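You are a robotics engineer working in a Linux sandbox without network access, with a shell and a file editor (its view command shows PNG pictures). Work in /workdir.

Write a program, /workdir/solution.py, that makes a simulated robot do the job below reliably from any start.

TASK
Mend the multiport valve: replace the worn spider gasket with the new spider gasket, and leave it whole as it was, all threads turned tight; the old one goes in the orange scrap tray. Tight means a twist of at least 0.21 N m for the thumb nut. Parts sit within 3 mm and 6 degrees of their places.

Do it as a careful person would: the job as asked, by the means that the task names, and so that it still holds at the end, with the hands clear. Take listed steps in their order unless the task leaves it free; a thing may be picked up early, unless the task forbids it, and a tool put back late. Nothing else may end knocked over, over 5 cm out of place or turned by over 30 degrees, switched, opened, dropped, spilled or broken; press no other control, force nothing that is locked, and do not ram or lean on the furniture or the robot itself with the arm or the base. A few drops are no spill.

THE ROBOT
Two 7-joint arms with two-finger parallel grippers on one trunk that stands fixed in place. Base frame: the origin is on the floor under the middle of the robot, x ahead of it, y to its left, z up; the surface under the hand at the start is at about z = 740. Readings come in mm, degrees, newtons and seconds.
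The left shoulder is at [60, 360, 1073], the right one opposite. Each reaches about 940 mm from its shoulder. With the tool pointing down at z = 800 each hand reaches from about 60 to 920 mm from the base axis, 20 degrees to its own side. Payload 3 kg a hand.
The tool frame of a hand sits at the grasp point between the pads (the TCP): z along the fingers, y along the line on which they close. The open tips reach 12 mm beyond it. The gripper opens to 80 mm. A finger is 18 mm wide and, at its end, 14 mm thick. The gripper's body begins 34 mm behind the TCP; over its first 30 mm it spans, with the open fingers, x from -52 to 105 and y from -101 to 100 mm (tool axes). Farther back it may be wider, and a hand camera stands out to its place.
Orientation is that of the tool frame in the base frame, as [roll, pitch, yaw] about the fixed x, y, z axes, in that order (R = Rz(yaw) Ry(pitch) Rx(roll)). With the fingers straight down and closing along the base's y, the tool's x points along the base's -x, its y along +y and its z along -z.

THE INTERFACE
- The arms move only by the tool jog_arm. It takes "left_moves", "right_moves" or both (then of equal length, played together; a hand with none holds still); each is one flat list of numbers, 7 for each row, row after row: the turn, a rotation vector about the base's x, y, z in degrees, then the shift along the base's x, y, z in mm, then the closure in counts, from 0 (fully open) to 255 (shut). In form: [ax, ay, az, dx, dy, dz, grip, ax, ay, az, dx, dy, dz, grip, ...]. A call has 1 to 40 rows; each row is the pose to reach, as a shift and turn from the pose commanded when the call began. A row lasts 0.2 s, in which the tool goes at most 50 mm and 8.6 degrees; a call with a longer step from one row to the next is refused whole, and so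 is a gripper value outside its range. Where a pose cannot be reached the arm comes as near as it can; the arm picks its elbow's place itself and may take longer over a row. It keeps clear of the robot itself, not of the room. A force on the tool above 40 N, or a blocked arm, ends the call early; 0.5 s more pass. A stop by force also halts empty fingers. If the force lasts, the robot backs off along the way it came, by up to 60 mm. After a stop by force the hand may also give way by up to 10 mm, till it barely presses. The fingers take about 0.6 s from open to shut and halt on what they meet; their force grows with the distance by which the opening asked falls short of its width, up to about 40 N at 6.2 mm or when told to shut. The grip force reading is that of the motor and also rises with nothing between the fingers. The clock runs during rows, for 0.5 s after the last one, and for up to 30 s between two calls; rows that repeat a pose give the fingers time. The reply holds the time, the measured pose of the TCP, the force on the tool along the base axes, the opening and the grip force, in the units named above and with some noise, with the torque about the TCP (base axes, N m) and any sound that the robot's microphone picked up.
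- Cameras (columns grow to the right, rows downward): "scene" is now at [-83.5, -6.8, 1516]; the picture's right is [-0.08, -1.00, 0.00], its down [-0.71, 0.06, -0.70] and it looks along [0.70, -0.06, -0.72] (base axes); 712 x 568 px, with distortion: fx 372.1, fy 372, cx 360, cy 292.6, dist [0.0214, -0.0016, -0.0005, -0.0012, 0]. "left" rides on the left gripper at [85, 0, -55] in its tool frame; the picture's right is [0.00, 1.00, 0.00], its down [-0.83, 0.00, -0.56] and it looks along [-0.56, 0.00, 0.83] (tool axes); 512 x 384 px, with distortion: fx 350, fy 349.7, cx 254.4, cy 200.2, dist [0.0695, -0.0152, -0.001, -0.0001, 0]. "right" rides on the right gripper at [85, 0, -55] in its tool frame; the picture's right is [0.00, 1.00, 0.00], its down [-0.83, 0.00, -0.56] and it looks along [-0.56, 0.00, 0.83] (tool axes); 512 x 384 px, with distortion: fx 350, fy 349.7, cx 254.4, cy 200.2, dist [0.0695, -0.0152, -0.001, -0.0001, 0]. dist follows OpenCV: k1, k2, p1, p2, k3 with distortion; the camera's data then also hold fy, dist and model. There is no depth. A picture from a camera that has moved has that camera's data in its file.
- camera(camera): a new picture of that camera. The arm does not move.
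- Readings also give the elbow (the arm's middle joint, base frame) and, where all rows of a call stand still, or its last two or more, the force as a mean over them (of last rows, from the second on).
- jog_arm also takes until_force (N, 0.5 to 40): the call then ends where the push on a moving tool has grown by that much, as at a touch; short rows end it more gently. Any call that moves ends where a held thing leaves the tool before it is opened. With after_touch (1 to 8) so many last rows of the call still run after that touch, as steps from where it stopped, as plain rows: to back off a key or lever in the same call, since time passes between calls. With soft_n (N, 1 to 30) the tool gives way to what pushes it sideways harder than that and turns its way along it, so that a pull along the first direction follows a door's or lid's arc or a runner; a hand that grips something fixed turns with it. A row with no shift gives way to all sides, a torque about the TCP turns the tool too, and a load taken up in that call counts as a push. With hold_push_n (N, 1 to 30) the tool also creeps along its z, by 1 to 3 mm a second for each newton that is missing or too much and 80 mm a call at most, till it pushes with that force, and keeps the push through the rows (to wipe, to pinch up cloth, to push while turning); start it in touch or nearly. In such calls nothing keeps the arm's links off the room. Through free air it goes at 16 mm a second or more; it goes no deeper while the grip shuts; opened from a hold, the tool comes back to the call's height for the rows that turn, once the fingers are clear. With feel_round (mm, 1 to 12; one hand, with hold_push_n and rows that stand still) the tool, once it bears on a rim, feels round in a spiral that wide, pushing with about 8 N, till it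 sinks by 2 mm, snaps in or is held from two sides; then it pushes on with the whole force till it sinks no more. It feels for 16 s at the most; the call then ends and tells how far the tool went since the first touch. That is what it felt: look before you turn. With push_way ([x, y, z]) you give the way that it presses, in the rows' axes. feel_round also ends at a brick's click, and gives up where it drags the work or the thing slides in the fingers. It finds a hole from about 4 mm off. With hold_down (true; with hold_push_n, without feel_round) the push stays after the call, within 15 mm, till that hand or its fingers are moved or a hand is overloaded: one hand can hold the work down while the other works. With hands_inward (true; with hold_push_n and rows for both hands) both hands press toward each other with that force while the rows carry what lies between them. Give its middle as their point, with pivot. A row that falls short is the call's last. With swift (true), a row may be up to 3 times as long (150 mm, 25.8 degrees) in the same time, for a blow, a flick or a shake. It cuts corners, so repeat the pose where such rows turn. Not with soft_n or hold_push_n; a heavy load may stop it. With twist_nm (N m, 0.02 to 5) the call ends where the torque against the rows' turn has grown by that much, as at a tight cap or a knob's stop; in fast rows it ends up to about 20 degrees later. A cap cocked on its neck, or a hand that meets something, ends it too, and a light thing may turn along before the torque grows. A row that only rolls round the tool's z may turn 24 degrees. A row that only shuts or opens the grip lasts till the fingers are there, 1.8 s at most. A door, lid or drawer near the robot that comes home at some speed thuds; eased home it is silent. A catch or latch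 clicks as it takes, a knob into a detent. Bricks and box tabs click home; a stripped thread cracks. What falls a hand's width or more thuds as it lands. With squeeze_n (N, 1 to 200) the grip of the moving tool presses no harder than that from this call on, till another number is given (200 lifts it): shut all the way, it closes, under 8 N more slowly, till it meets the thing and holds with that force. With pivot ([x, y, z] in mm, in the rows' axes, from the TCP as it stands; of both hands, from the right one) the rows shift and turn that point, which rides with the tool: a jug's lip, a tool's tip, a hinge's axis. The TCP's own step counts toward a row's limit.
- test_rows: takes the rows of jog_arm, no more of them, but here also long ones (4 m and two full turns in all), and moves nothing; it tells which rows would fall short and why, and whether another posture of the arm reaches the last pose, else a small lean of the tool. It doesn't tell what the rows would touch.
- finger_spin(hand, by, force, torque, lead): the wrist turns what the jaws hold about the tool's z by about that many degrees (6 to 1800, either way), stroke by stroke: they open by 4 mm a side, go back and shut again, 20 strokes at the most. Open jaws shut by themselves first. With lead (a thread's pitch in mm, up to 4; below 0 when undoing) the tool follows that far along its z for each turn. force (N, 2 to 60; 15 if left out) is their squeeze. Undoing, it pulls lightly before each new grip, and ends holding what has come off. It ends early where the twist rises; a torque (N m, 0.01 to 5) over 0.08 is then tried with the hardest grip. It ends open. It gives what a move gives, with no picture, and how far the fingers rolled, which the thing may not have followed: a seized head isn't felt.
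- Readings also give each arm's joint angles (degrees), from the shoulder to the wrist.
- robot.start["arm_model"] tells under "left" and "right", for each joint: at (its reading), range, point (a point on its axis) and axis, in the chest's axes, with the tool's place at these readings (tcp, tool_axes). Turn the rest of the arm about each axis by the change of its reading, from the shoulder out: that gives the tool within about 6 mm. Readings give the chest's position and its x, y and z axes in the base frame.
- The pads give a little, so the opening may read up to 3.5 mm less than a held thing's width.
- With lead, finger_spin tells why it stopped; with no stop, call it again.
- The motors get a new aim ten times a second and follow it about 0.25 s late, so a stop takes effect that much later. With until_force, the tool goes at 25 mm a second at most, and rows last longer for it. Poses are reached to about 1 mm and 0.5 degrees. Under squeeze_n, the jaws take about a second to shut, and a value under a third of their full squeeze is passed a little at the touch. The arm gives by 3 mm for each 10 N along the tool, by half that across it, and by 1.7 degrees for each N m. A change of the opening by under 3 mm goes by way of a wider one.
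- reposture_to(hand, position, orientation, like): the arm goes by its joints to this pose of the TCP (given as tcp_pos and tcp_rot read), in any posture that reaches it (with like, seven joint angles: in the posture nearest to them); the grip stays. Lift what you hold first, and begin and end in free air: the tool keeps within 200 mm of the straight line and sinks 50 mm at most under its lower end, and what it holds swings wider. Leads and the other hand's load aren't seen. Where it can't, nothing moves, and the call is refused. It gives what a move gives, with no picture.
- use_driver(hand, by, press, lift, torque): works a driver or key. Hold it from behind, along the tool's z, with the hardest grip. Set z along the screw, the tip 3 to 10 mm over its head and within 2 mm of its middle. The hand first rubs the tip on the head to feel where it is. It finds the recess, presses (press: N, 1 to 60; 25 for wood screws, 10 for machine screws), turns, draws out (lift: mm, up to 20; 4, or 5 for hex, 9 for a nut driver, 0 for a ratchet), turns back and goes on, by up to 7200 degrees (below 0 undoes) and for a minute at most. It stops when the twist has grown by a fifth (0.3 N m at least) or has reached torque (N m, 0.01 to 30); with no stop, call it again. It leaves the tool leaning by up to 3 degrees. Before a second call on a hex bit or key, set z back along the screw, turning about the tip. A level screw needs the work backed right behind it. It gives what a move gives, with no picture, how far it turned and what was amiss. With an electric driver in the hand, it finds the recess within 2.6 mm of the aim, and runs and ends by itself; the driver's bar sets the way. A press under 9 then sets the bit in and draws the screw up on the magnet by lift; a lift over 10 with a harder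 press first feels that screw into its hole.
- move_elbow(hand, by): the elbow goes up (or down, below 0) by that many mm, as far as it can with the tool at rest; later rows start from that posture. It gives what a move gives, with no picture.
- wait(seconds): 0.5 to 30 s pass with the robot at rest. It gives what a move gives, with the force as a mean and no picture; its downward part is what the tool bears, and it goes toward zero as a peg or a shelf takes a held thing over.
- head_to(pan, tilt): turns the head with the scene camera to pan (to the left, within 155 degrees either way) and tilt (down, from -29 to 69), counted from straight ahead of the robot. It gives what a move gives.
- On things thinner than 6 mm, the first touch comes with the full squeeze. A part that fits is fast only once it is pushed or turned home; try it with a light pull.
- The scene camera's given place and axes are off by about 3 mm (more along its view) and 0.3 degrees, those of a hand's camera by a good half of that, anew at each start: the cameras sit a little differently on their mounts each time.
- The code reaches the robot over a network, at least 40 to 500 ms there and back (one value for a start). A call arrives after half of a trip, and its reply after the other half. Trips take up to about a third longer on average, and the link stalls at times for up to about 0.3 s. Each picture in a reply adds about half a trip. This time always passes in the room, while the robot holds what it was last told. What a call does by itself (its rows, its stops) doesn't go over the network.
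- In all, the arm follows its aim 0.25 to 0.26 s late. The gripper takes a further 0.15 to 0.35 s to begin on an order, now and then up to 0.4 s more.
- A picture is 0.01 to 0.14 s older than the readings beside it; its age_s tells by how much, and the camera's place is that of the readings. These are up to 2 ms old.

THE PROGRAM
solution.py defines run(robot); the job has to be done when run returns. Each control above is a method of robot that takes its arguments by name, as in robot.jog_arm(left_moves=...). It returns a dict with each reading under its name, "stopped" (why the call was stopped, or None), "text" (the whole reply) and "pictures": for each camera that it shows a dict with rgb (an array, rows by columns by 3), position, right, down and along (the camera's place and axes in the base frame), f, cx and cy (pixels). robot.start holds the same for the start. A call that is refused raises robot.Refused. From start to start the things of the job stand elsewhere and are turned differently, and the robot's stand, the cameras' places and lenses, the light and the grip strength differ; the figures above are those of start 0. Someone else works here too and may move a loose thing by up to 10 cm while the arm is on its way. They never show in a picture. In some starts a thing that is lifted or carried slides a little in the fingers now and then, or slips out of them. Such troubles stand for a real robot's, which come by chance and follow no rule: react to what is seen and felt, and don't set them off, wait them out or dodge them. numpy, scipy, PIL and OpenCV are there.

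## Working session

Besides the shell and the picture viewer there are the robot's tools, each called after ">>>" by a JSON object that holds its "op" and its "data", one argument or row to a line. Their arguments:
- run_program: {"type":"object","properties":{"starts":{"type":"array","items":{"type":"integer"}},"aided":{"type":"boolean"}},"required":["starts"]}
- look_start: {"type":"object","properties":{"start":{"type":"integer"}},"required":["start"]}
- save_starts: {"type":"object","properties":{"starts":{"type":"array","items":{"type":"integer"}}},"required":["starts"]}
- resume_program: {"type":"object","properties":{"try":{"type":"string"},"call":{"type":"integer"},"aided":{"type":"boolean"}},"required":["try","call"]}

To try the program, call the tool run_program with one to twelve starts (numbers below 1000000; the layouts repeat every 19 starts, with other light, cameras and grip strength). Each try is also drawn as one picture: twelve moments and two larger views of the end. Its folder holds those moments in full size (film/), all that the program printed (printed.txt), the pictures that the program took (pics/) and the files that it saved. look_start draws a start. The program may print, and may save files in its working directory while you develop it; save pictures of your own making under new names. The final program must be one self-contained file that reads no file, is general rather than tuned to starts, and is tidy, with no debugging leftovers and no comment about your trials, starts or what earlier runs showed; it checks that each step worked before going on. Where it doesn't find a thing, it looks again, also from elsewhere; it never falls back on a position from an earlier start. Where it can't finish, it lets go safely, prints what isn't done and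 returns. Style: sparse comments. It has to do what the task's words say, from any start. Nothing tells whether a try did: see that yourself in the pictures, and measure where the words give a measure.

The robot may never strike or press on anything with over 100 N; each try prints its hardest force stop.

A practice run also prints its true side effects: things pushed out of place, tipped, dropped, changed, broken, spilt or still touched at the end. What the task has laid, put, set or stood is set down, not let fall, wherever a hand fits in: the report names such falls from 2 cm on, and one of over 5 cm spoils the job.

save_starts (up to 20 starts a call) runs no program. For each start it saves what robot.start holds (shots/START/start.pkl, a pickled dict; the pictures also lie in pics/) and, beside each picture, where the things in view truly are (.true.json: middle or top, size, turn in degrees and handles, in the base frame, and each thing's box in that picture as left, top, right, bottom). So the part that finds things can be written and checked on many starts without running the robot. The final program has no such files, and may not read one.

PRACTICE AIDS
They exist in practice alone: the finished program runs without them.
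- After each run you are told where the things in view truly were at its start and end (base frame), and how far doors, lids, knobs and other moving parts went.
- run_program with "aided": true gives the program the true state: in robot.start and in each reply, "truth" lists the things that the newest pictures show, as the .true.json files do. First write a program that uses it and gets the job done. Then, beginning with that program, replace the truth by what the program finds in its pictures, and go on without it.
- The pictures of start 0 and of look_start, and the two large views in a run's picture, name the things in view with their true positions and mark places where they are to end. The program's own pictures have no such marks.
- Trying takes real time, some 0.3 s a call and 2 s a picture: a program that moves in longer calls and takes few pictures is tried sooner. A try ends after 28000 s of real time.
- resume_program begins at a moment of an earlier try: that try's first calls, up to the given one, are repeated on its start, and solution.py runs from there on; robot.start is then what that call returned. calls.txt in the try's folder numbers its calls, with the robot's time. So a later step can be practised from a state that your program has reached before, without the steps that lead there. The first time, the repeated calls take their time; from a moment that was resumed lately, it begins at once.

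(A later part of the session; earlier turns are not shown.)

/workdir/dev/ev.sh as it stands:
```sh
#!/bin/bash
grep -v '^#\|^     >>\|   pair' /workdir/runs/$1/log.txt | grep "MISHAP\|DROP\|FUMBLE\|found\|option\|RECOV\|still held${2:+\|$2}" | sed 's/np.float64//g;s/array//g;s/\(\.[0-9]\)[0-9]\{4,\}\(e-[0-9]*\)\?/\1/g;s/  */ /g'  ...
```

```bash
cd /workdir; sed -n 1,380p src/e_job.py
```

```text
# ---------------------------------------------------------------- the bench

class Bench:
    """What stands where, and how to look and move among it."""

    def __init__(self, robot):
        self.robot = robot
        self.left, self.right = Arm(robot, 'left'), Arm(robot, 'right')
        self.out = None
        self.scene_mount = np.zeros(6)
        self.valve, self.table = None, 740.0
        self.places = self.brink = self.room = None
        self.fixtures, self.things = np.array([(0, 0, 5000, self.table + 200)]), []

    def posts(self, but=None, wander=0.0):
        """All that may be in the way, the table first; what is loose is widened by wander."""
        held = (self.left.load, self.right.load, but)
        return np.vstack([self.fixtures] + [placed(t.posts, t.pose) + (0, 0, 0 if t.fitted else wander, 0)
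                                            for t in self.things if t not in held])

    def bring_out(self, arm):
        if self.out not in (None, arm):
            self.withdraw(self.out)
        self.out = arm

    def withdraw(self, arm):
        self.out = arm
        self.travel(arm, tool_at((310, 540 * arm.sign, 1020)), None if arm.load else 80)
        self.out = None

    def route(self, arm, T):
        """Waypoints up, across and down to a tool pose, over all that is in between. A load is kept low."""
        start, end = np.array([*arm.p, arm.yaw, arm.lean]), np.hstack(arm.aim(T))
        if flat(end - start) < 15 and flat((end - start)[3:]) < 12:
            return np.array([start, end])
        way = [start, end]
        if abs(end[3] - start[3]) > 40 and min(start[4], end[4]) < -15:
            inner = (start + end)[:2] / 2 - arm.shoulder[:2]
            inner = arm.shoulder[:2] + inner * min(1, 700 / flat(inner))
            way[1:1] = [np.array([*inner, 0, yaw, 0]) for yaw in (start[3], end[3])]
        way = np.vstack([np.linspace(a, b, 20, endpoint=False) for a, b in zip(way, way[1:])] + [end])
        posts, bulk, needed = self.posts(wander=100), arm.bulk, []
        for x, y, _, yaw, lean in way:
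            points = apply(tool_at((x, y, 0), yaw, lean), bulk)
            needed.append((posts[:, 3] - points[:, 2:])[beside(points, posts) < 20].max())
        if arm.load:
            needed = np.ceil(maximum_filter1d(needed, 3) / 10 + 2) * 10
            way[:, 2] = np.minimum(np.maximum.accumulate(needed.clip(start[2])),
                                   np.maximum.accumulate(needed.clip(end[2])[::-1])[::-1])
        else:
            way[:, 2] = np.linspace(*np.maximum((start[2], end[2]), max(needed) + 15), len(way))
        bends = np.r_[True, np.abs(np.diff(way, 2, axis=0)).max(1) > 1e-6, True]
        return np.vstack([start, way[bends], end])

    def travel(self, arm, T, jaws=None):
        self.bring_out(arm)
        way, rows = self.route(arm, T), []
        for i, (last, point) in enumerate(zip(way, way[1:])):
            if np.abs(point - last).max() > 1e-6:
                rows = arm.leg(rows, point[:3], *point[3:], jaws if i else None, 30 if arm.load else 45, rest=1)
        if not arm.play(arm.leg(rows, jaws=jaws)):
            raise Mishap(f'the {arm.side} hand has met something on its way')

    def scene(self, pan, tilt):
        self.robot.head_to(pan=pan, tilt=tilt)
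        return View(self.robot.camera(camera='scene')['pictures']['scene'], self.scene_mount)

    def look(self, arm, target, distance=230, turn=0.0, leans=(0, 12, 24)):
        """A hand picture of a point, from the nearest clear place that the arm reaches, or None."""
        for more in (0, 40, 80, 130):
            for lean in leans:
                T = arm.viewpoint(target, distance + more, arm.bearing(target) + turn, lean)
                if arm.spare(T) > 3 and clearance(apply(T, arm.bulk), self.posts()) > 20:
                    self.travel(arm, T, None if arm.load else 80)
                    return arm.snap()
        return None

    def is_other(self, thing, pose):
        others = [t for t in self.things if type(t) is type(thing) and t is not thing]
        return any(np.linalg.norm(t.middle(t.pose) - t.middle(pose)) < 24 for t in others)

    def spot(self, view, thing, guess):
        """The upright thing's pose in a view, as near to guess as may be, or None."""
        x, y, z = guess[:3, 3]
        for level in (z, self.table) if z > self.table + 2 else (self.table,):
            guesses = turned(pose_at((x, y, level)), range(0, thing.symmetry, 6))
            found = search(view, thing.outline, guesses, 130, count=4)
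            found = [fit([view], thing.outline, pose, thing.slack) for pose, _ in found]
            found = [pose for pose, share in found if share > thing.sure and not self.is_other(thing, pose)]
            if found:
                return min(found, key=lambda pose: apart(pose, guess))
        return None

    def glimpses(self, view, thing, level, count):
        """Where the scene camera may show the thing."""
        guesses = turned(pose_at((750, 0, level)), range(0, thing.symmetry, 9))
        found = search(view, thing.outline, guesses, 650, 2.5, count)
        return [pose for pose, _ in found if not self.is_other(thing, pose)]

    def leads(self, thing, level):
        """Places to look for a thing, the likeliest first."""
        last = thing.pose
        yield last
        yield from (pose_at(polar(170, angle)) @ last for angle in (0, 180, 60, 120, 240, 300))
        for pan, tilt in ((0, 48), (25, 48), (-25, 48)):
            if self.out:
                self.withdraw(self.out)
            yield from self.glimpses(self.scene(pan, tilt), thing, level, 3)

    def locate(self, arm, thing, leads):
        """Finds a thing that stands upright; gives the view that shows it."""
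        for guess in leads:
            for _ in range(3):
                view = self.look(arm, apply(guess, (0, 0, 15)))
                pose = view and self.spot(view, thing, guess)
                if pose is None:
                    break
                if apart(pose, guess) < 35:
                    thing.pose = pose
                    return view
                guess = pose
        raise Mishap(f'the {thing.name} is not seen where it was')

    def nearest(self, part, p):
        """The arms in the order in which they suit a place."""
        return sorted((self.left, self.right), key=lambda arm: flat(p - arm.shoulder) - 150 * (arm is part.arm))

    def find(self, part):
        """Finds a part however it lies, from a view straight down and one aslant."""
        for guess in self.leads(part, self.table):
            floor = np.append(guess[:2, 3], self.table)
            arm, posts = self.nearest(part, floor)[0], self.posts(but=part)
            view = self.look(arm, floor, 380, 180, (-30, -40))
            top = min(posts[beside(floor[None], posts)[0] < 200, 3].max(), self.table + 140)
            found = sorted(sightings(view, part, floor, top), key=lambda match: -match[1]) if view else []
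            found = [pose for pose, share in found if share > 0.4 and not self.is_other(part, pose)][:6]
            for turn in (0, -70, 70, 140) if found else ():
                aslant = self.look(arm, part.middle(found[0]), 210, -arm.sign * turn)
                fits = [fit_freely([view, aslant], part, pose) for pose in found] if aslant else []
                pose, share = max(fits, key=lambda match: match[1], default=(None, 0))
                if share > part.plain and not self.is_other(part, pose):
                    part.pose = pose
                    return
        raise Impasse(f'the {part.name} is not found')

    def tour(self, arm, pose, stops):
        """Pictures of the valve from several sides."""
        views = [self.look(arm, apply(pose, (0, 0, height)), distance, -arm.sign * turn)
                 for height, distance, turn in stops]
        return [view for view in views if view]

    def calibrate(self, arm, views, pose, slack):
        """Fits the valve and the place of the hand's camera together."""
        pose, share = fit(views, VALVE, pose, slack, mounts=[arm.mount]) if views else (pose, 0)
        if share < 0.55:
            raise Mishap('the valve is not seen clearly')
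        return pose

    def touch(self, arm, p):
        """The height of the top near p, felt with the shut fingers."""
        self.travel(arm, tool_at(p + UP * 22, arm.bearing(p)), 0)
        if arm.go(p + UP * 4, step=1, until_force=4):
            raise Mishap('the fingers feel nothing where they should')
        height = arm.p[2] - 12
        arm.go(p + UP * 25)
        return height

    def survey(self):
        """Finds the valve and what stands round it; gives the arm that is nearer and the scene."""
        for arm in (self.left, self.right):
            self.withdraw(arm)
        guesses = turned(pose_at((750, 0, self.table)), range(0, 360, 8))
        for pan, tilt in ((0, 48), (25, 48), (-25, 48), (0, 60)):
            scene = self.scene(pan, tilt)
            [(rough, score)] = search(scene, VALVE, guesses, 650, 3)
            if score > 0.4:
                break
        else:
            raise Mishap('the valve is not found')
        guesses = turned(pose_at(rough[:3, 3] + (200, 0, 0)), range(-40, 41, 4))
        [(leaflet, score)] = search(scene, LEAFLET, guesses, 300, 4)
        leaflet, _ = fit([scene], LEAFLET, leaflet, (8, 8, 0.5, 0.01, 0.01, 5), reaches=(5, 3, 2.5))
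        standing = placed(LEAFLET_POSTS if score > 0.35 else [], leaflet)
        self.fixtures = np.vstack([(0, 0, 5000, self.table), standing, placed([(0, 0, 120, 165)], rough)])

        near, far = (self.left, self.right) if rough[1, 3] > 0 else (self.right, self.left)
        views = self.tour(near, rough, [(110, 280, -40)])
        if not views:
            raise Mishap('the valve is out of reach')
        [(pose, _)] = search(views[0], VALVE, turned(rough, range(-12, 13, 3)), 50)
        pose, _ = fit(views, VALVE, pose, (5, 5, 10, 0.01, 0.01, 3))
        views += self.tour(near, pose, [(150, 150, turn) for turn in (-90, 180, 90, 0)])
        pose = self.calibrate(near, views, pose, (5, 5, 8, 0.01, 0.01, 3))
        pose[2, 3] = self.touch(near, apply(pose, polar(STUD_CIRCLE, 125 * near.sign, NUT_TOP))) - NUT_TOP
        pose = self.calibrate(near, views, pose, (5, 5, 0.1, 0.01, 0.01, 3))
        self.calibrate(far, self.tour(far, pose, [(110, 240, -35), (110, 300, 0), (110, 240, 35)]), pose, (0.01,) * 6)

        self.valve, self.table = pose, pose[2, 3]
        shift = pose[:3, 3] - rough[:3, 3]
        self.scene_mount[:3] += scene.given[:3, :3].T @ shift
        self.fixtures = np.vstack([(0, 0, 5000, self.table), placed(standing, pose_at(shift)),
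                                   placed(BODY_POSTS, pose)])
        self.chart(scene)
        return near, scene

    def chart(self, scene, half=900, cell=5):
        """Notes the bare places on the table, the room round each and how far it is from the edge."""
        centre, ticks = self.valve[:3, 3], np.arange(-half, half + 1, cell)
        warm, seen = scene.overhead('warm', centre, half, cell)
        red, _ = scene.overhead('red', centre, half, cell)
        x, y = np.meshgrid(ticks, ticks)
        ring = seen & (np.abs(np.hypot(x, y) - 150) < 8) & (x < 0)
        bare = seen & (warm > 0.5 * np.median(warm[ring])) & (red < np.median(red[ring]) + 0.15)
        _, patches = cv2.connectedComponents(bare.astype(np.uint8))
        top = np.argwhere(np.isin(patches, patches[ring & bare]))[:, ::-1].astype(np.int32)
        top = cv2.fillConvexPoly(np.zeros(bare.shape, np.uint8), cv2.convexHull(top), 1)
        room = cv2.distanceTransform(bare & cv2.erode(top, np.ones((13, 13))), cv2.DIST_L2, 5) * cell
        roomy = (room > 25) & (x % 10 == 0) & (y % 10 == 0)
        self.places = np.dstack([x, y, 0 * x])[roomy] + centre
        self.brink = cv2.distanceTransform(top, cv2.DIST_L2, 5)[roomy] * cell
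        self.room = RegularGridInterpolator((ticks + centre[0], ticks + centre[1]), room.T.astype(float),
                                            bounds_error=False, fill_value=0)


# ---------------------------------------------------------------- places and grips

class Planner(Bench):
    """Where parts can go and how the hands can take them."""
    chance = np.random.default_rng(0)

    def stance(self, part, pose, grip, margin=0.0):
        """Of a part's equal poses, the one that its arm takes best with this grip, and its merit."""
        others = self.posts(but=part)
        around = others[beside(pose[None, :3, 3], others)[0] > 0]
        options = []
        for P in turned(pose, range(0, 360, part.symmetry)):
            T = P @ grip
            least, unhandy = part.arm.ease(T)
            if least > margin:
                least = min(least, clearance(apply(T, fingers(part.jaws)), around) - 3,
                            clearance(apply(T, HAND), np.vstack([others, placed(part.posts, P)])) - 3)
            least -= margin
            options.append((least if least <= 0 else 100 + min(least, 10) - unhandy, P))
        return max(options, key=lambda option: option[0])

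    def best_grip(self, part):
        """The best usual grip on a part where it stands that also serves at its goal: merit, pose, grip."""
        options = []
        for place, yaw in part.grips:
            for lean in part.leans:
                grip = tool_at(place, yaw, lean)
                merit, pose = self.stance(part, part.pose, grip)
                if part.goal is not None:
                    merit = min(merit, self.stance(part, part.goal, grip)[0])
                options.append((merit - abs(lean) if merit > 0 else merit, pose, grip))
        return max(options, key=lambda option: option[0])

    def choose_grip(self, part):
        merit, part.pose, part.grip = self.best_grip(part)
        if merit <= 0:
            raise Mishap(f'the hand cannot get at the {part.name}')

    def handy_places(self, part):
        """The places that the part's arm reaches; first those near its seat and far from the edge."""
        reach = np.linalg.norm((self.places - part.arm.shoulder)[:, :2], axis=1)
        cost = np.linalg.norm(self.places - part.seat[:3, 3], axis=1)
        cost += 3 * (reach - 730).clip(0) + 4 * (150 - self.brink).clip(0)
        return self.places[[i for i in np.argsort(cost) if reach[i] < 785]]

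    def berth(self, part, grip, taken, margin):
        """The handiest place where the part and the hand have room, as a pose and a footprint."""
        places, footprint = self.handy_places(part), part.posts + [(0, 0, 22, 0)]
        for turn in turned(pose_at(0, yaw_of(self.valve)), part.parked):
            free = places
            for x, y, r, _ in placed(footprint, turn):
                points = free + (x, y, 0)
                free = free[np.minimum(self.room(points[:, :2]), beside(points, taken).min(1)) > r + margin]
            for place in free[:300]:
                merit, pose = self.stance(part, pose_at(place) @ turn, grip, margin=10)
                if merit > 0:
                    return pose, placed(footprint, pose)
        return None, None

    def vacancy(self, part):
        """A bare place on the table for the part that leaves room for those still to come off."""
        coming = [t for t in self.things if t.fitted and t is not part and not isinstance(t, Gasket)]
        queue = sorted([part] + coming, key=lambda other: -other.size)
        for wanted in (queue, [other for other in queue if other.size >= part.size], [part]):
            for margins in ((35, 22, 10), (22, 10), (10,)):
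                taken, plan = self.posts(but=part)[1:], {}
                for other in wanted:
                    grip = part.grip if other is part else tool_at(*other.grips[0])
                    berths = (self.berth(other, grip, taken, margin) for margin in margins)
                    plan[other], footprint = next((b for b in berths if b[0] is not None), (None, None))
                    if footprint is None:
                        break
                    taken = np.vstack([taken, footprint])
                else:
                    return plan[part]
        raise Mishap(f'there is no room for the {part.name}')

    def first_reached(self, arm, options):
        """The best of (merit, tool pose, ...) that the arm gets to, or None."""
        for option in sorted(options, key=lambda option: -option[0])[:20]:
            self.bring_out(arm)
            if arm.reaches(self.route(arm, option[1])[1:]):
                return option
        return None

    def pickups(self, arm, part):
        """Ways to take a part however it lies: merit, tool pose and grip."""
        posts, own, tips = self.posts(but=part), placed(part.posts, part.pose), fingers(part.jaws + 8)
        for grip in part.holds():
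            exact = part.pose @ grip
            p, yaw, lean = arm.aim(exact)
            if abs(exact[2, 1]) > 0.5 or not -56 < lean < 30 or clearance(apply(exact, HAND), own) < 1:
                continue
            tip = lean_of(grip)
            worth = -100 * (not -61 < tip < 46) - abs(tip) / 3 - abs(lean) / 4 - 40 * abs(exact[2, 1])
            for turn in (0, -20, 20, -40, 40):
                for lift in np.arange(0, part.hull[:, 2].max() / 4, 1.5)[:7]:
                    T = tool_at(p + UP * lift, yaw + turn, lean)
                    spare, unhandy = arm.ease(T)
                    free = min(clearance(apply(T, tips), posts), clearance(apply(T, HAND), posts) - 3, spare - 4)
                    if free > 0.3:
                        merit = worth - abs(turn) - lift + min(free, 8) - unhandy + self.chance.normal(0, 3)
                        yield merit, T, grip @ pose_at(exact[2, :3] * lift)
                        break

    def layings(self, arm, part, place):
        """Ways to put the load on a place, upright if the hand can, else with its top toward its arm."""
        posts, tips = self.posts()[1:], fingers(part.jaws + 8)
        for lean in {0, *np.clip(lean_of(part.grip), -45, (10, 20, 28, 34))}:
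            for yaw in range(0, 360, 15):
                T = tool_at(0, yaw, lean)
                hull = apply(T @ inv(part.grip), part.hull)
                T[:3, 3] = place - (*hull[:, :2].mean(0), hull[:, 2].min())
                pose, hull = T @ inv(part.grip), hull + T[:3, 3]
                hand = np.vstack([apply(T, HAND) - UP * 3, apply(T, tips) + UP * 3])
                spare, unhandy = arm.ease(T)
                if (spare < 5 or hand[:, 2].min() < self.table or self.room(hull[:, :2]).min() <= 0
                        or clearance(np.vstack([hand, hull]), posts) < 8):
                    continue
                if tilt_of(pose) < 45:
                    amiss = 2 * tilt_of(pose) + abs(wrap(yaw_of(pose) - yaw_of(self.valve), part.symmetry)) / 8
                else:
                    amiss = 150 + abs(tilt_of(pose) - 82) + 40 * pose[:3, 2] @ polar(1, arm.bearing(place))
                yield self.chance.normal(0, 2) - amiss - unhandy, T

    def setdowns(self, arm, part):
        """Ways to put the load on a roomy place: merit and tool pose."""
        places, options = self.places[::7], []
        free = np.minimum(self.room(places[:, :2]) + 20, beside(places, self.posts()[1:]).min(1)).clip(0, 140)
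        reach = np.max([np.linalg.norm((places - a.shoulder)[:, :2], axis=1) for a in (arm, part.arm)], 0)
        worth = free / 3 - np.linalg.norm(places - arm.p, axis=1) / 20
        worth -= (reach - 730).clip(0) / 2 + (150 - self.brink[::7]).clip(0) / 3
        for i in np.argsort(-worth)[:80]:
            options += [(worth[i] + merit, T) for merit, T in self.layings(arm, part, places[i])]
            if len(options) > 400:
                break
        return options


# ---------------------------------------------------------------- handling

class Hands(Planner):
    """Taking, setting down, fitting and turning."""
    TWIST = 0.36

    def descend(self, arm, part, T, short):
        """Lowers the open fingers round a part; they may stop short by so much."""
        arm.settle(raised(T, part.top + 22 - T[2, 3]))
        arm.go(T[:3, 3], step=4, until_force=5)
        if arm.p[2] > T[2, 3] + short:
            raise Mishap(f'the fingers have landed on something at the {part.name}')

    def reach_for(self, part):
        """Brings the open fingers round a part, after a last look from close by if it stands loose."""
```

```bash
cd /workdir; sed -n 380,730p src/e_job.py; cat dev/proxy.py dev/tail.py
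```

```text
        """Brings the open fingers round a part, after a last look from close by if it stands loose."""
        arm = part.arm
        view = None if part.fitted else self.locate(arm, part, [part.pose])
        self.choose_grip(part)
        T = part.pose @ part.grip
        self.travel(arm, raised(T, part.top + 22 - T[2, 3]), part.jaws)
        if view:
            close = arm.snap()
            pose, share = fit([close], part.outline, part.pose, part.slack)
            if share < 0.45 or apart(pose, part.pose) > 3:
                raise Mishap(f'the {part.name} is no longer where it was')
            part.pose, _ = fit([view, close], part.outline, part.pose, part.slack)
        self.descend(arm, part, part.pose @ part.grip, 2.5)

    def check_hold(self, arm, part, play=2.5):
        if abs(arm.opening - part.width) > play:
            raise Mishap(f'the fingers have missed the {part.name}')

    def lift(self, arm, part, height):
        start = arm.p
        arm.load, part.fitted, part.astray = part, False, 1
        top = start + UP * height
        if not arm.rises(top, step=5, until_force=15) and not arm.rises(top, step=3, soft_n=2):
            arm.go(start, step=2, until_force=5)
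            self.release(arm)
            raise Mishap(f'the {part.name} is stuck')

    def take(self, part):
        arm = part.arm
        arm.set_jaws(0)
        self.check_hold(arm, part)
        if isinstance(part, Nut) and part.fitted:
            self.unscrew(arm, part)
        self.lift(arm, part, part.entry + 8 if part.fitted else 20)

    def release(self, arm):
        part = arm.unload()
        arm.set_jaws(arm.opening + part.jaws - part.width)

    def back_off(self, arm, part):
        arm.go(np.append(arm.p[:2], max(arm.p[2], part.top) + 22), step=10)

    def regard(self, arm):
        """Sees how the load sits in the fingers now."""
        part, view = arm.load, arm.snap()
        model, best, most = part.outline_held(), None, 0.25
        for x, z, tip in ((0, 0, 0), (5, 0, 0), (-5, 0, 0), (0, 6, 0), (0, -6, 0), (0, 14, 0), (0, 0, 7), (0, 0, -7)):
            start = view.tool @ nudge([x, 0, z, 0, tip, 0]) @ inv(part.grip)
            pose, share = fit([view], model, start, part.slide, view.tool, reaches=(20, 12, 7, 4, 2.5, 2.5))
            if share > most + 0.2:
                best, most = pose, share
        if best is not None:
            part.grip = inv(best) @ view.tool

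    def hover(self, arm, goal, above, aside=0):
        """Holds the load level and true over goal; gives the tool pose that has it there."""
        part = arm.load
        _, goal = self.stance(part, goal, part.grip)
        self.travel(arm, pose_at((0, aside * arm.sign, above + 20)) @ goal @ part.grip)
        self.regard(arm)
        T = goal @ part.grip
        if aside:
            self.travel(arm, raised(T, above + 20))
        if arm.go(*arm.aim(raised(T, above)), step=5, rest=1, until_force=6):
            arm.settle(raised(T, above))
        return T

    def set_down(self, arm, goal):
        part = arm.load
        T = self.hover(arm, goal, 30)
        rows = arm.leg(arm.leg([], T[:3, 3] + UP * 10, step=5), T[:3, 3] - UP * 10, step=2)
        if arm.play(rows, until_force=3.5) or arm.p[2] > T[2, 3] + 6:
            raise Mishap(f'the {part.name} has not come down where it should')
        self.release(arm)
        part.pose = levelled(part.pose, goal[2, 3])
        self.back_off(arm, part)

    def sink(self, arm, part, T):
        """Lowers the load toward tool pose T, feeling for the way in; tells whether it got there."""
        for _ in range(3):
            arm.go(np.append(arm.p[:2], T[2, 3] - 5), step=2, until_force=5)
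            gap = arm.p[2] - T[2, 3]
            if gap < part.leeway[1]:
                break
            arm.go(rest=2, hold_push_n=9, feel_round=4, push_way=[0, 0, -1])
            if arm.p[2] - T[2, 3] > gap - 1.5:
                break
        return -3 < arm.p[2] - T[2, 3] < part.leeway[1]

    def seat(self, arm, part):
        for _ in range(3):
            T = self.hover(arm, part.seat, part.entry + 4, part.aside)
            if self.sink(arm, part, T):
                break
            arm.go(np.append(arm.p[:2], T[2, 3] + part.entry + 8), step=5)
        else:
            raise Mishap(f'the {part.name} does not go home')
        self.release(arm)
        part.pose, part.fitted = part.seat, True

    def inspect(self, arm, part):
        """Looks whether a part that has been let go sits in its place."""
        view, model, home = arm.snap(), part.outline_at(part.seat), raised(part.seat, -part.run)
        part.pose, share = fit([view], model, home, (3,) * 6, pose_at(part.middle(home)))
        if share < part.plain or not part.lies_at(part.seat):
            part.pose = home
            self.find(part)
        if not part.lies_at(part.seat):
            raise Mishap(f'the {part.name} does not sit right')
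        part.pose = part.seat

    def swing(self, arm, p, lean):
        """The yaws between which the hand can turn a nut."""
        if abs(lean) < 15:
            return arm.yaw_range(p)
        back, posts = arm.bearing(p) - 180 * arm.sign, self.posts()
        poses = {yaw: tool_at(p, yaw, lean) for yaw in back + arm.sign * np.arange(-33, 46, 2)}
        yaws = [yaw for yaw, T in poses.items() if clearance(apply(T, HAND), posts) > 3 and arm.spare(T) > 6]
        if len(yaws) < 10:
            raise Mishap('the hand has no room to turn')
        return min(yaws), max(yaws)

    def regrip(self, arm, nut, p, yaw, lean, then=None):
        """Lets go of a nut, takes it again at yaw and undoes it up to the yaw then."""
        pace, options = (23, {}) if abs(lean) < 15 else (16, {'swift': True})
        rows = arm.leg(arm.leg([], lean=lean), jaws=nut.jaws)
        rows = arm.leg(arm.leg(rows, p, yaw, turn=pace), jaws=0)
        if then is not None:
            rows = arm.leg(rows, p + UP * (then - yaw) / 360 * nut.pitch, then, turn=pace)
        if not arm.play(rows, **options):
            raise Mishap(f'the hand has met something at the {nut.name}')
        self.check_hold(arm, nut)

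    def unscrew(self, arm, nut):
        p, handy, lean = arm.aim(nut.pose @ nut.grip)
        low, high = self.swing(arm, p, lean)
        limit = min(nut.turned, 0) - nut.thread
        while nut.turned > limit:
            if nut.turned <= 0:
                self.regrip(arm, nut, p, handy, lean)
                if arm.rises(p + UP * 7, step=2, until_force=10):
                    nut.turned = 0
                    return
                arm.go(p)
            self.regrip(arm, nut, p, low, lean, then=high)
            nut.turned -= high - low
        raise Mishap(f'the {nut.name} does not come free')

    def stands_twist(self, arm, nut, p, yaw, lean):
        """Turns a nut on in small steps; tells whether it bears the full twist at rest."""
        self.regrip(arm, nut, p, yaw, lean)
        for _ in range(13):
            arm.go(yaw=arm.yaw - 3, rest=3)
            nut.turned += 3
            if arm.reading('moment')[2] > self.TWIST:
                return True
        return False

    def screw(self, arm, nut):
        self.choose_grip(nut)
        p, _, lean = arm.aim(nut.pose @ nut.grip)
        if abs(lean - arm.lean) > 15:
            self.back_off(arm, nut)
            self.reach_for(nut)
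        arm.go(p, lean=lean)
        low, high = self.swing(arm, p, lean)
        nut.turned = 0
        while nut.turned < 1.6 * nut.thread:
            self.regrip(arm, nut, p, high, lean)
            pace = 8 if abs(lean) > 15 else 23 if nut.turned < nut.thread - 700 else 12
            free = arm.go(p - UP * (high - low) / 360 * nut.pitch, low, turn=pace, twist_nm=self.TWIST)
            nut.turned += high - arm.yaw
            if not free and self.stands_twist(arm, nut, p, (low + high) / 2 + 20, lean):
                arm.set_jaws(nut.jaws)
                if nut.turned < 0.8 * nut.thread:
                    raise Mishap(f'the {nut.name} jams on its way down')
                return
        raise Mishap(f'the {nut.name} does not get tight')

    def lay(self, arm):
        """Sets the load down on a free place, or where it is if there is none."""
        part = arm.load
        option = self.first_reached(arm, self.setdowns(arm, part))
        if option:
            self.travel(arm, raised(option[1], 25))
        arm.go(np.append(arm.p[:2], option[1][2, 3] - 15 if option else self.table + 10), step=2, until_force=3.5)
        self.release(arm)
        self.back_off(arm, part)

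    def free_hand(self):
        arm = self.out
        if arm and arm.load:
            self.lay(arm)
        elif arm:
            arm.set_jaws(arm.opening + 14)
            arm.go(arm.p + UP * 30, step=10)

    def look_round(self, part):
        """Sees where the loose things near a part are now."""
        for other in self.things:
            if other is not part and not other.fitted and apart(other.pose, part.pose) < 250:
                view = self.look(self.out, apply(other.pose, (0, 0, 15)))
                pose = view and self.spot(view, other, other.pose)
                if pose is not None:
                    other.pose = pose

    def rescue(self, part):
        """Finds a part that has gone astray and brings it to where it can be taken the usual way."""
        for _ in range(5):
            self.find(part)
            self.look_round(part)
            part.fitted = part.lies_at(part.seat)
            height = part.pose[2, 3] - self.table
            standing = levelled(part.pose, self.table + (height if 2.5 < height < 25 else 0))
            if part.fitted or part.lies_at(standing) and part.astray < 3:
                part.pose = part.seat if part.fitted else standing
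                if self.best_grip(part)[0] > 0:
                    return
            for arm in self.nearest(part, part.pose[:3, 3]):
                option = self.first_reached(arm, self.pickups(arm, part))
                if option:
                    break
            else:
                raise Mishap(f'the hands cannot get at the {part.name}')
            _, T, part.grip = option
            self.travel(arm, raised(T, part.top + 22 - T[2, 3]), part.jaws + 8)
            self.descend(arm, part, T, 6)
            arm.set_jaws(0)
            self.check_hold(arm, part, 0.35 * part.width)
            self.lift(arm, part, part.entry + 8)
            self.lay(arm)
        raise Mishap(f'the {part.name} cannot be stood up')


# ---------------------------------------------------------------- the job

class Job(Hands):
    def __init__(self, robot):
        super().__init__(robot)
        self.handle, self.cover, self.rotor = Handle('handle'), Cover('cover'), Rotor('rotor')
        self.nuts = [Nut(f'thumb nut {i + 1}') for i in range(len(NUT_ANGLES))]
        self.worn, self.new, self.tray = Gasket('worn gasket'), Gasket('new gasket'), Tray('scrap tray')
        above = [self.handle, *self.nuts, self.cover, self.rotor]
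        self.steps = [(self.take_off, part) for part in above] + [(self.scrap, self.worn)]
        self.steps += [(self.put_on, part) for part in [self.new] + above[::-1]]

    def prepare(self):
        self.things = []
        near, scene = self.survey()
        offsets = dict(zip(self.nuts, [polar(STUD_CIRCLE, a) for a in NUT_ANGLES]))
        for part in (self.handle, *self.nuts, self.cover, self.rotor, self.worn):
            part.pose = part.seat = self.valve @ pose_at(offsets.get(part, 0) + UP * part.level)
            part.arm, part.fitted = near, True
            self.things.append(part)
        for nut, angle in zip(self.nuts[1:], NUT_ANGLES[1:]):
            arm = self.left if angle > 0 else self.right
            if arm.spare(nut.seat @ tool_at(*nut.grips[0])) > 20:
                nut.arm = arm
        self.handle.pose = self.handle.seat @ nudge([0, 0, 0.3, 0, -3, 0])
        self.tray.pose = self.glimpses(scene, self.tray, self.table, 1)[0]
        self.things.append(self.tray)
        self.new.pose = self.glimpses(scene, self.new, self.table + 20, 1)[0]
        for part, place in ((self.worn, self.tray.pose), (self.new, self.new.pose)):
            part.arm = self.left if place[1, 3] > self.valve[1, 3] else self.right
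        self.locate(self.new.arm, self.new, self.leads(self.new, self.table + 20))
        self.new.seat = self.worn.seat
        self.fixtures = np.vstack([self.fixtures, placed(BOARD_POSTS, self.new.pose)])
        self.things.append(self.new)

    def take_off(self, part):
        self.reach_for(part)
        berth = self.vacancy(part)
        self.take(part)
        try:
            self.set_down(part.arm, berth)
        except Mishap:
            if part.arm.load:
                self.fixtures = np.vstack([self.fixtures, placed([(0, 0, 20, 20)], berth)])
            raise

    def is_scrapped(self, part):
        self.locate(part.arm, self.tray, self.leads(self.tray, self.table))
        self.locate(part.arm, part, [part.pose])
        inside = (inv(self.tray.pose) @ part.pose)[:3, 3]
        return np.abs(inside[:2]).max() < 25 and inside[2] < self.tray.floor + 6

    def scrap(self, part):
        self.locate(part.arm, self.tray, self.leads(self.tray, self.table))
        part.goal = pose_at(apply(self.tray.pose, UP * self.tray.floor), yaw_of(self.valve))
        self.reach_for(part)
        self.take(part)
        self.set_down(part.arm, part.goal)
        if not self.is_scrapped(part):
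            raise Mishap(f'the {part.name} is not in the tray')

    def put_on(self, part):
        part.goal = part.seat
        self.reach_for(part)
        self.take(part)
        self.seat(part.arm, part)
        if isinstance(part, Nut):
            self.screw(part.arm, part)
        self.back_off(part.arm, part)
        self.inspect(part.arm, part)

    def attempt(self, step, part):
        if part.astray:
            self.rescue(part)
        part.astray += 1
        step(part)
        part.astray = 0

    def persist(self, tries, action, *arguments):
        for i in range(tries):
            try:
                if i:
                    self.free_hand()
                return action(*arguments)
            except (Mishap, self.robot.Refused) as trouble:
                print(f'Trouble: {trouble}.')
        raise Impasse('the trouble keeps coming back')

    def clear_away(self):
        if self.out:
            self.free_hand()
            self.withdraw(self.out)

    def work(self):
        self.persist(3, self.prepare)
        while self.steps:
            self.persist(8, self.attempt, *self.steps[0])
            del self.steps[0]


def run(robot):
    job = Job(robot)
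    try:
        job.work()
    except Impasse as impasse:
        undone = [f"{step.__name__.replace('_', ' ')} the {part.name}" for step, part in job.steps]
        print(f"Stopped: {impasse}. Not done: {', '.join(undone)}.")
    try:
        job.persist(4, job.clear_away)
    except Impasse:
        print('Not done: the hands are not clear.')

# ---- practice logging (not part of the program)
_log=open('log.txt','w',buffering=1)
np.set_printoptions(precision=2,suppress=True,linewidth=220)
def log(*a): _log.write(' '.join(str(x) for x in a)+'\n')
def show(T): return 'None' if T is None else f'{T[:3,3]} yaw {yaw_of(T):.1f} tilt {tilt_of(T):.1f}'
class Proxy:
    def __init__(s,r): s._r=r; s.start=r.start; s.Refused=r.Refused; s.n=0; s.truth=r.start.get('truth',[]); s.t=0; s.w=None
    def __getattr__(s,name):
        f=getattr(s._r,name)
        def call(**kw):
            try: rep=f(**kw)
            except s.Refused as e:
                log('REFUSED',name,e); raise
            s.n+=1
            if name=='test_rows':
                log(f'#{s.n} test_rows',rep['text'][:200]); return rep
            s.t=rep.get('time',s.t)
            sides=[d for d in ('left','right') if d+'_moves' in kw or d in (kw.get('camera'),kw.get('hand'))]
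            opt={k:(len(v)//7 if k.endswith('moves') else v) for k,v in kw.items()}
            line=f"#{s.n} {s.t:.1f} {name[:3]} "+','.join(f'{k[:7]}={v}' for k,v in opt.items())
            for d in sides:
                if name!='camera': line+=f" p{rep[d+'_tcp_pos']} r{rep[d+'_tcp_rot']} F{rep[d+'_wrist_force']} Mz{rep[d+'_moment'][2]} w{rep[d+'_grip_width']} g{rep[d+'_grasp_force']} j7 {rep[d+'_joint angles'][6]}".replace(', ',' ')
            log(line)
            if 'left_grip_width' in rep: s.w={d:rep[d+'_grip_width'] for d in ('left','right')}
            ex=[l for l in rep['text'].split('\n') if l.strip() and not l.startswith(('left_','right_','time','chest','head pan','stops so far','left joints allow','right joints allow'))]
            if ex and name!='camera': log('     >>',' | '.join(ex)[:170])
            if name=='camera' and 'truth' in rep:
                s.truth=rep['truth']
                import json
                open('truth.txt','a').write(json.dumps({'n':s.n,'truth':rep['truth'],'w':s.w})+'\n')
            return rep
        return call
    def tell(s,*names):
        for o in s.truth:
            if any(n in o['name'] for n in names) and 'centre' in o: log('   T',o['name'],o['centre'],'yaw',o['yaw'],'tilt',o['tilt'],o['foot_top_z'])
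import traceback,functools,pickle,json
_run=run
def _tell(robot,part,pose=None):
    key={'thumb':'thumb nut','worn':'worn','new':'new spider','scrap':'orange'}.get(part.name.split()[0],part.name)
    pose=part.pose if pose is None else pose
    c=[o for o in robot.truth if key in o['name'] and 'centre' in o]
    if not c or pose is None: return ''
    off={'handle':(-36,0,12),'cover':(16,0,23.5),'rotor':(0,0,42),'thumb':(0,0,17),'scrap':(0,0,12.5)}.get(part.name.split()[0],(0,0,3.5))
    e=apply(pose,off); o=min(c,key=lambda o:np.linalg.norm(e-o['centre']))
    return f" | est-true {e-o['centre']} dyaw {wrap(yaw_of(pose)-o['yaw']-90,part.symmetry):.1f} true {o['centre']} yaw {o['yaw']+90} tilt {o['tilt']}"
def _wrap(cls,name,after=None):
    f=getattr(cls,name)
    @functools.wraps(f)
    def g(self,*a,**k):
        names=[x.name for x in a if isinstance(x,Thing)]
        if after is None: log('==',name,*names)
        try: r=f(self,*a,**k)
        except (Mishap,Impasse) as m:
            if not getattr(m,'logged',0): log('!! MISHAP in',name,m); m.logged=1
            raise
        if after: after(self,r,*a)
        return r
    setattr(cls,name,g)
for n in ('take_off','put_on','scrap','take','seat','set_down','unscrew','screw','rescue','lay','free_hand','find'): _wrap(Job,n)
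_wrap(Job,'calibrate',lambda s,r,arm,*a: log('-- calibrate',arm.side,show(r),'q',round(_q[-1],2),'mount',json.dumps(list(arm.mount))))
_wrap(Job,'locate',lambda s,r,arm,t,*a: log('-- locate',t.name,show(t.pose),_tell(s.robot,t)))
_wrap(Job,'find',lambda s,r,t: log('-- found',t.name,show(t.pose),'axis',t.pose[:3,2],_tell(s.robot,t)))
_wrap(Job,'reach_for',lambda s,r,t: log('-- reach_for',t.name,show(t.pose),'q',np.round(_q[-2:],2),_tell(s.robot,t)))
_wrap(Job,'vacancy',lambda s,r,t: log('-- vacancy',t.name,show(r)))
_wrap(Job,'stands_twist',lambda s,r,arm,t,*a: log('-- twist',r,t.turned))
_wrap(Job,'first_reached',lambda s,r,arm,o: log('-- option',arm.side,r and (round(r[0]),arm.aim(r[1]),len(r)>2 and lean_of(r[2]))))
def _regard(s,r,arm):
    t=arm.load; nom=t.nominal; D=inv(t.grip)@nom
    log('-- regard',t.name,'slide',D[:3,3],Rotation.from_matrix(D[:3,:3]).as_rotvec(degrees=True),'q',np.round(_q[-8:],2),_tell(s.robot,t,arm.tool@inv(t.grip)))
_wrap(Job,'regard',_regard)
_wrap(Job,'choose_grip',lambda s,r,t: setattr(t,'nominal',t.grip))
_wrap(Job,'sink',lambda s,r,arm,t,T: log('-- sink',t.name,r,'off',arm.tool[:3,3]-T[:3,3]))
_wrap(Job,'spot',lambda s,r,v,t,g: log('-- spot',t.name,show(r),'q',np.round(_q[-4:],2)))
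_wrap(Part,'lies_at',lambda s,r,g: log('-- lies_at',s.name,r,show(inv(g)@s.pose),'q',round(_q[-1],2),_tell(_robot[0],s)))
_fit=fit; _q=[0]; _robot=[]
def fit(*a,**k):
    r=_fit(*a,**k); _q.append(r[1]); return r
_ff=fit_freely
def fit_freely(views,part,pose):
    r=_ff(views,part,pose)
    if len(views)>1: log('   pair',part.middle(r[0]),f'tilt {tilt_of(r[0]):.0f} q {r[1]:.2f}')
    return r
_si=sightings
def sightings(*a):
    r=sorted(_si(*a),key=lambda m:-m[1]); log('-- sightings',*[f'{a[1].middle(T).round()} t{tilt_of(T):.0f} q{q:.2f};' for T,q in r[:5]]); return r
_print=print
def print(*a): _print(*a); log('PRINT',*a)
def run(robot):
    _robot.append(Proxy(robot))
    try: _run(_robot[0])
    except Exception:
        log(traceback.format_exc()); raise

# checkpoints
import io,base64,zlib
RESUME=None
class _P(pickle.Pickler):
    def persistent_id(s,o):
        if isinstance(o,Proxy): return 'robot'
        if isinstance(o,type) and o.__name__ in globals() and o.__module__==Job.__module__: return 'C'+o.__name__
def _dump(job):
    for a in (job.left,job.right): a.reply={k:v for k,v in a.reply.items() if k not in('pictures','arm_model')}
    d=dict(job.__dict__); d['steps']=[(f.__name__,p) for f,p in job.steps]
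    with open(f'state{job.robot.n}.pkl','wb') as f: _P(f).dump(d)
def _load(job,data):
    class U(pickle.Unpickler):
        def persistent_load(s,k): return job.robot if k=='robot' else globals()[k[1:]]
    job.__dict__.update(U(io.BytesIO(data)).load()); job.steps=[(getattr(job,f),p) for f,p in job.steps]
_persist,_prepare,_init=Job.persist,Job.prepare,Job.__init__
def _pe(s,tries,action,*a):
    if action.__name__=='attempt': log('== CHECKPOINT',14-len(s.steps),'call',s.robot.n); _dump(s)
    return _persist(s,tries,action,*a)
def _prep(s):
    if RESUME is None: _prepare(s)
def _in(s,robot):
    if RESUME is None: return _init(s,robot)
    s.robot=robot; robot.n=RESUME[0]; _load(s,zlib.decompress(base64.b64decode(RESUME[1])))
Job.persist,Job.prepare,Job.__init__=_pe,_prep,_in
```

```bash
cd /workdir; for s in 129 114 130 126 131 121 132; do echo "=== $s"; dev/ev.sh 027_start$s; done; ls runs/027_start129 runs/027_start129/film
```

```text
=== 129
-- found new gasket [ 728.12 -109.44 800.62] yaw 0.0 tilt 0.5 axis [-0.01 -0. 1. ] 
!! MISHAP in seat the thumb nut 3 has slipped out
-- found thumb nut 3 [ 811.71 -368.66 755.11] yaw 65.7 tilt 84.4 axis [0.24 0.97 0.1 ] 
-- option right None
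-- option left None
!! MISHAP in rescue the hands cannot get at the thumb nut 3
-- found thumb nut 3 [ 812.28 -368.68 753.93] yaw 74.0 tilt 84.0 axis [0.23 0.97 0.1 ] 
-- option right None
-- option left None
!! MISHAP in rescue the hands cannot get at the thumb nut 3
-- found thumb nut 3 [ 811.99 -368.68 753.7 ] yaw 74.5 tilt 83.4 axis [0.23 0.97 0.11] 
-- option right None
-- option left None
!! MISHAP in rescue the hands cannot get at the thumb nut 3
-- found thumb nut 3 [ 812.78 -368.91 752.92] yaw 76.2 tilt 82.5 axis [0.21 0.97 0.13] 
-- option right None
-- option left None
!! MISHAP in rescue the hands cannot get at the thumb nut 3
-- found thumb nut 3 [ 812.07 -368.64 753.94] yaw 75.3 tilt 83.6 axis [0.23 0.97 0.11] 
-- option right None
-- option left None
!! MISHAP in rescue the hands cannot get at the thumb nut 3
-- found thumb nut 3 [ 812.53 -368.4 753.7 ] yaw 75.5 tilt 84.1 axis [0.22 0.97 0.1 ] 
-- option right None
-- option left None
!! MISHAP in rescue the hands cannot get at the thumb nut 3
-- found thumb nut 3 [ 812.06 -368.61 754.48] yaw 75.6 tilt 84.0 axis [0.23 0.97 0.1 ] 
-- option right None
-- option left None
!! MISHAP in rescue the hands cannot get at the thumb nut 3
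=== 114
-- found new gasket [ 681.8 -110.85 799.8 ] yaw 0.2 tilt 0.3 axis [-0.01 -0. 1. ] 
!! MISHAP in seat the rotor has slipped out
-- found rotor [ 681.92 -111.03 806.75] yaw -0.8 tilt 0.7 axis [-0.01 -0.01 1. ] 
!! MISHAP in seat the rotor has slipped out
-- found rotor [ 681.98 -111.28 806.96] yaw -0.4 tilt 0.9 axis [-0.01 -0.01 1. ] 
!! MISHAP in reach_for the handle is no longer where it was
-- found handle [650.97 119.6 738.55] yaw 44.9 tilt 1.1 axis [ 0.02 -0.01 1. ] 
!! MISHAP in reach_for the handle is no longer where it was
-- found handle [651.65 118.23 739.05] yaw 44.7 tilt 3.5 axis [-0.03 0.05 1. ] 
!! MISHAP in reach_for the handle is no longer where it was
-- found handle [651.58 118.37 739.01] yaw 44.8 tilt 3.1 axis [-0.02 0.05 1. ] 
-- option right (-1, (([651.27, 119.09, 753.49]), (44.7), (-1.1)), (7.0))
-- option right (17, (([646.51, 124.9 , 754.7 ]), (45.0), (7.0)), False)
-- found handle [649.45 124.89 737.96] yaw 44.8 tilt 2.1 axis [-0.01 -0.04 1. ] 
=== 130
-- found new gasket [ 728.57 -111.12 800.99] yaw -0.2 tilt 0.6 axis [-0.01 0.01 1. ] 
!! MISHAP in seat the rotor has slipped out
-- found rotor [ 730.67 -110.02 807.24] yaw -0.0 tilt 0.1 axis [-0. 0. 1.] 
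!! MISHAP in choose_grip the hand cannot get at the handle
-- found handle [761.28 57.64 740.72] yaw -47.0 tilt 0.4 axis [0.01 0. 1. ] 
-- option right None
-- option left (-22, (([761.28, 57.64, 755. ]), (-66.9), (7.0)), (7.0))
-- option left (0, (([665.04, 53.46, 755. ]), (-45.0), (7.0)), False)
-- found handle [662.69 54.52 740.82] yaw -44.7 tilt 1.2 axis [0.02 0.01 1. ] 
=== 126
!! MISHAP in set_down the rotor has slipped out
-- found rotor [ 763.08 -464.07 756.91] yaw -3.3 tilt 16.0 axis [-0.05 0.27 0.96] 
-- option right (2, (([ 759.12, -442.64, 832.84]), (116.6), (-15.4)), (7.0))
-- option right (-20, (([ 719.3 , -709.64, 819.3 ]), (120.0), (7.0)), False)
-- found rotor [ 715.4 -712.13 740.62] yaw 0.9 tilt 0.3 axis [ 0. -0.01 1. ] 
!! MISHAP in take the fingers have missed the rotor
-- found rotor [ 715.52 -712.07 740.55] yaw 1.1 tilt 0.4 axis [-0. -0.01 1. ] 
-- found new gasket [778.38 -59.97 800.56] yaw 0.0 tilt 0.4 axis [-0.01 -0. 1. ] 
!! MISHAP in seat the thumb nut 2 has slipped out
-- found thumb nut 2 [742.49 138.81 747.97] yaw -82.0 tilt 73.8 axis [0.92 0.26 0.28] 
-- option left (-56, (([764.65, 145.15, 754.68]), (-144.6), (13.7)), (-59.9))
-- option left (-4, (([761.05, 159.89, 767.37]), (-195.0), (-44.9)), False)
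-- found thumb nut 2 [776.61 172.77 746.6 ] yaw -102.8 tilt 70.0 axis [-0.03 -0.94 0.34] 
-- option left (-31, (([775.77, 150.23, 756.29]), (-91.7), (-25.0)), (45.0))
-- option left (0, (([759.35, 160.37, 767.49]), (-15.0), (34.0)), False)
-- found thumb nut 2 [754.49 161.69 739.24] yaw -59.5 tilt 0.5 axis [0.01 0. 1. ] 
=== 131
!! MISHAP in take the fingers have missed the rotor
-- found rotor [680.17 40.62 807.07] yaw -0.1 tilt 0.5 axis [-0.01 0.01 1. ] 
-- found new gasket [681.24 40.87 800.11] yaw -0.3 tilt 0.6 axis [-0.01 0. 1. ] 
!! MISHAP in take the fingers have missed the rotor
-- found rotor [680.66 650.06 739.96] yaw -0.1 tilt 0.3 axis [-0. -0. 1.] 
!! MISHAP in reach_for the thumb nut 2 is no longer where it was
-- found thumb nut 2 [877.94 237.7 740.06] yaw -105.0 tilt 1.5 axis [-0.02 -0.01 1. ] 
-- option left (-67, (([877.94, 237.7 , 772. ]), (-64.9), (29.9)), (29.9))
-- option left (22, (([720.6 , 669.73, 772. ]), (45.0), (29.9)), False)
-- found thumb nut 2 [719.16 667.36 739.81] yaw 31.1 tilt 1.4 axis [-0.01 -0.02 1. ] 
=== 121
!! MISHAP in set_down the thumb nut 2 has slipped out
-- found thumb nut 2 [631.05 -89.01 748.81] yaw 13.6 tilt 72.6 axis [0.93 0.23 0.3 ] 
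-- option left (-142, (([653.29, -83.58, 762. ]), (13.5), (17.4)), (90.0))
-- option left (-111, (([672.74, 261.09, 765.28]), (-195.0), (9.9)), False)
-- found thumb nut 2 [700.61 253.12 748.51] yaw 159.9 tilt 73.5 axis [-0.93 0.24 0.28] 
-- option left (-29, (([678.34, 258.93, 756.84]), (-11.3), (28.5)), (-45.0))
-- option left (25, (([678.72, 249.34, 764.82]), (-180.0), (-45.0)), False)
-- found thumb nut 2 [681.13 249.56 739.74] yaw -45.0 tilt 0.7 axis [-0.01 0.01 1. ] 
-- found new gasket [731.23 39.1 799.68] yaw 0.3 tilt 0.4 axis [-0.01 -0. 1. ] 
!! MISHAP in seat the rotor has slipped out
-- found rotor [742.1 649.05 740.52] yaw 0.1 tilt 0.1 axis [-0. 0. 1.] 
=== 132
!! MISHAP in set_down the thumb nut 2 has slipped out
-- found thumb nut 2 [686.77 82.97 775.08] yaw -104.9 tilt 179.2 axis [ 0.01 0.01 -1. ] 
-- option left (-165, (([687.06, 83.12, 757.09]), (-74.9), (29.8)), (-149.9))
-- option left (-126, (([669.1 , 159.97, 759.04]), (-60.0), (-45.0)), False)
-- found thumb nut 2 [683.88 132.52 747.46] yaw -65.0 tilt 74.0 axis [-0.47 0.84 0.28] 
-- option left (-36, (([672.54, 152.6 , 755.59]), (-65.0), (13.8)), (-59.9))
-- option left (1, (([659.97, 148.56, 768.22]), (-194.9), (-44.9)), False)
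-- found thumb nut 2 [654.15 149.45 739.32] yaw 151.1 tilt 0.9 axis [0. 0.02 1. ] 
-- found new gasket [680. -61.25 800.57] yaw -0.0 tilt 0.2 axis [-0. -0. 1.] 
runs/027_start129:
calls.txt
film
film.png
log.txt
pics
printed.txt
solution.py
state107.pkl
state121.pkl
state135.pkl
state155.pkl
state178.pkl
state199.pkl
state215.pkl
state27.pkl
state38.pkl
state60.pkl
state84.pkl

runs/027_start129/film:
00_0s.png
01_37s.png
02_64s.png
03_111s.png
04_147s.png
05_205s.png
06_266s.png
07_334s.png
08_428s.png
09_594s.png
10_753s.png
11_924s.png
```

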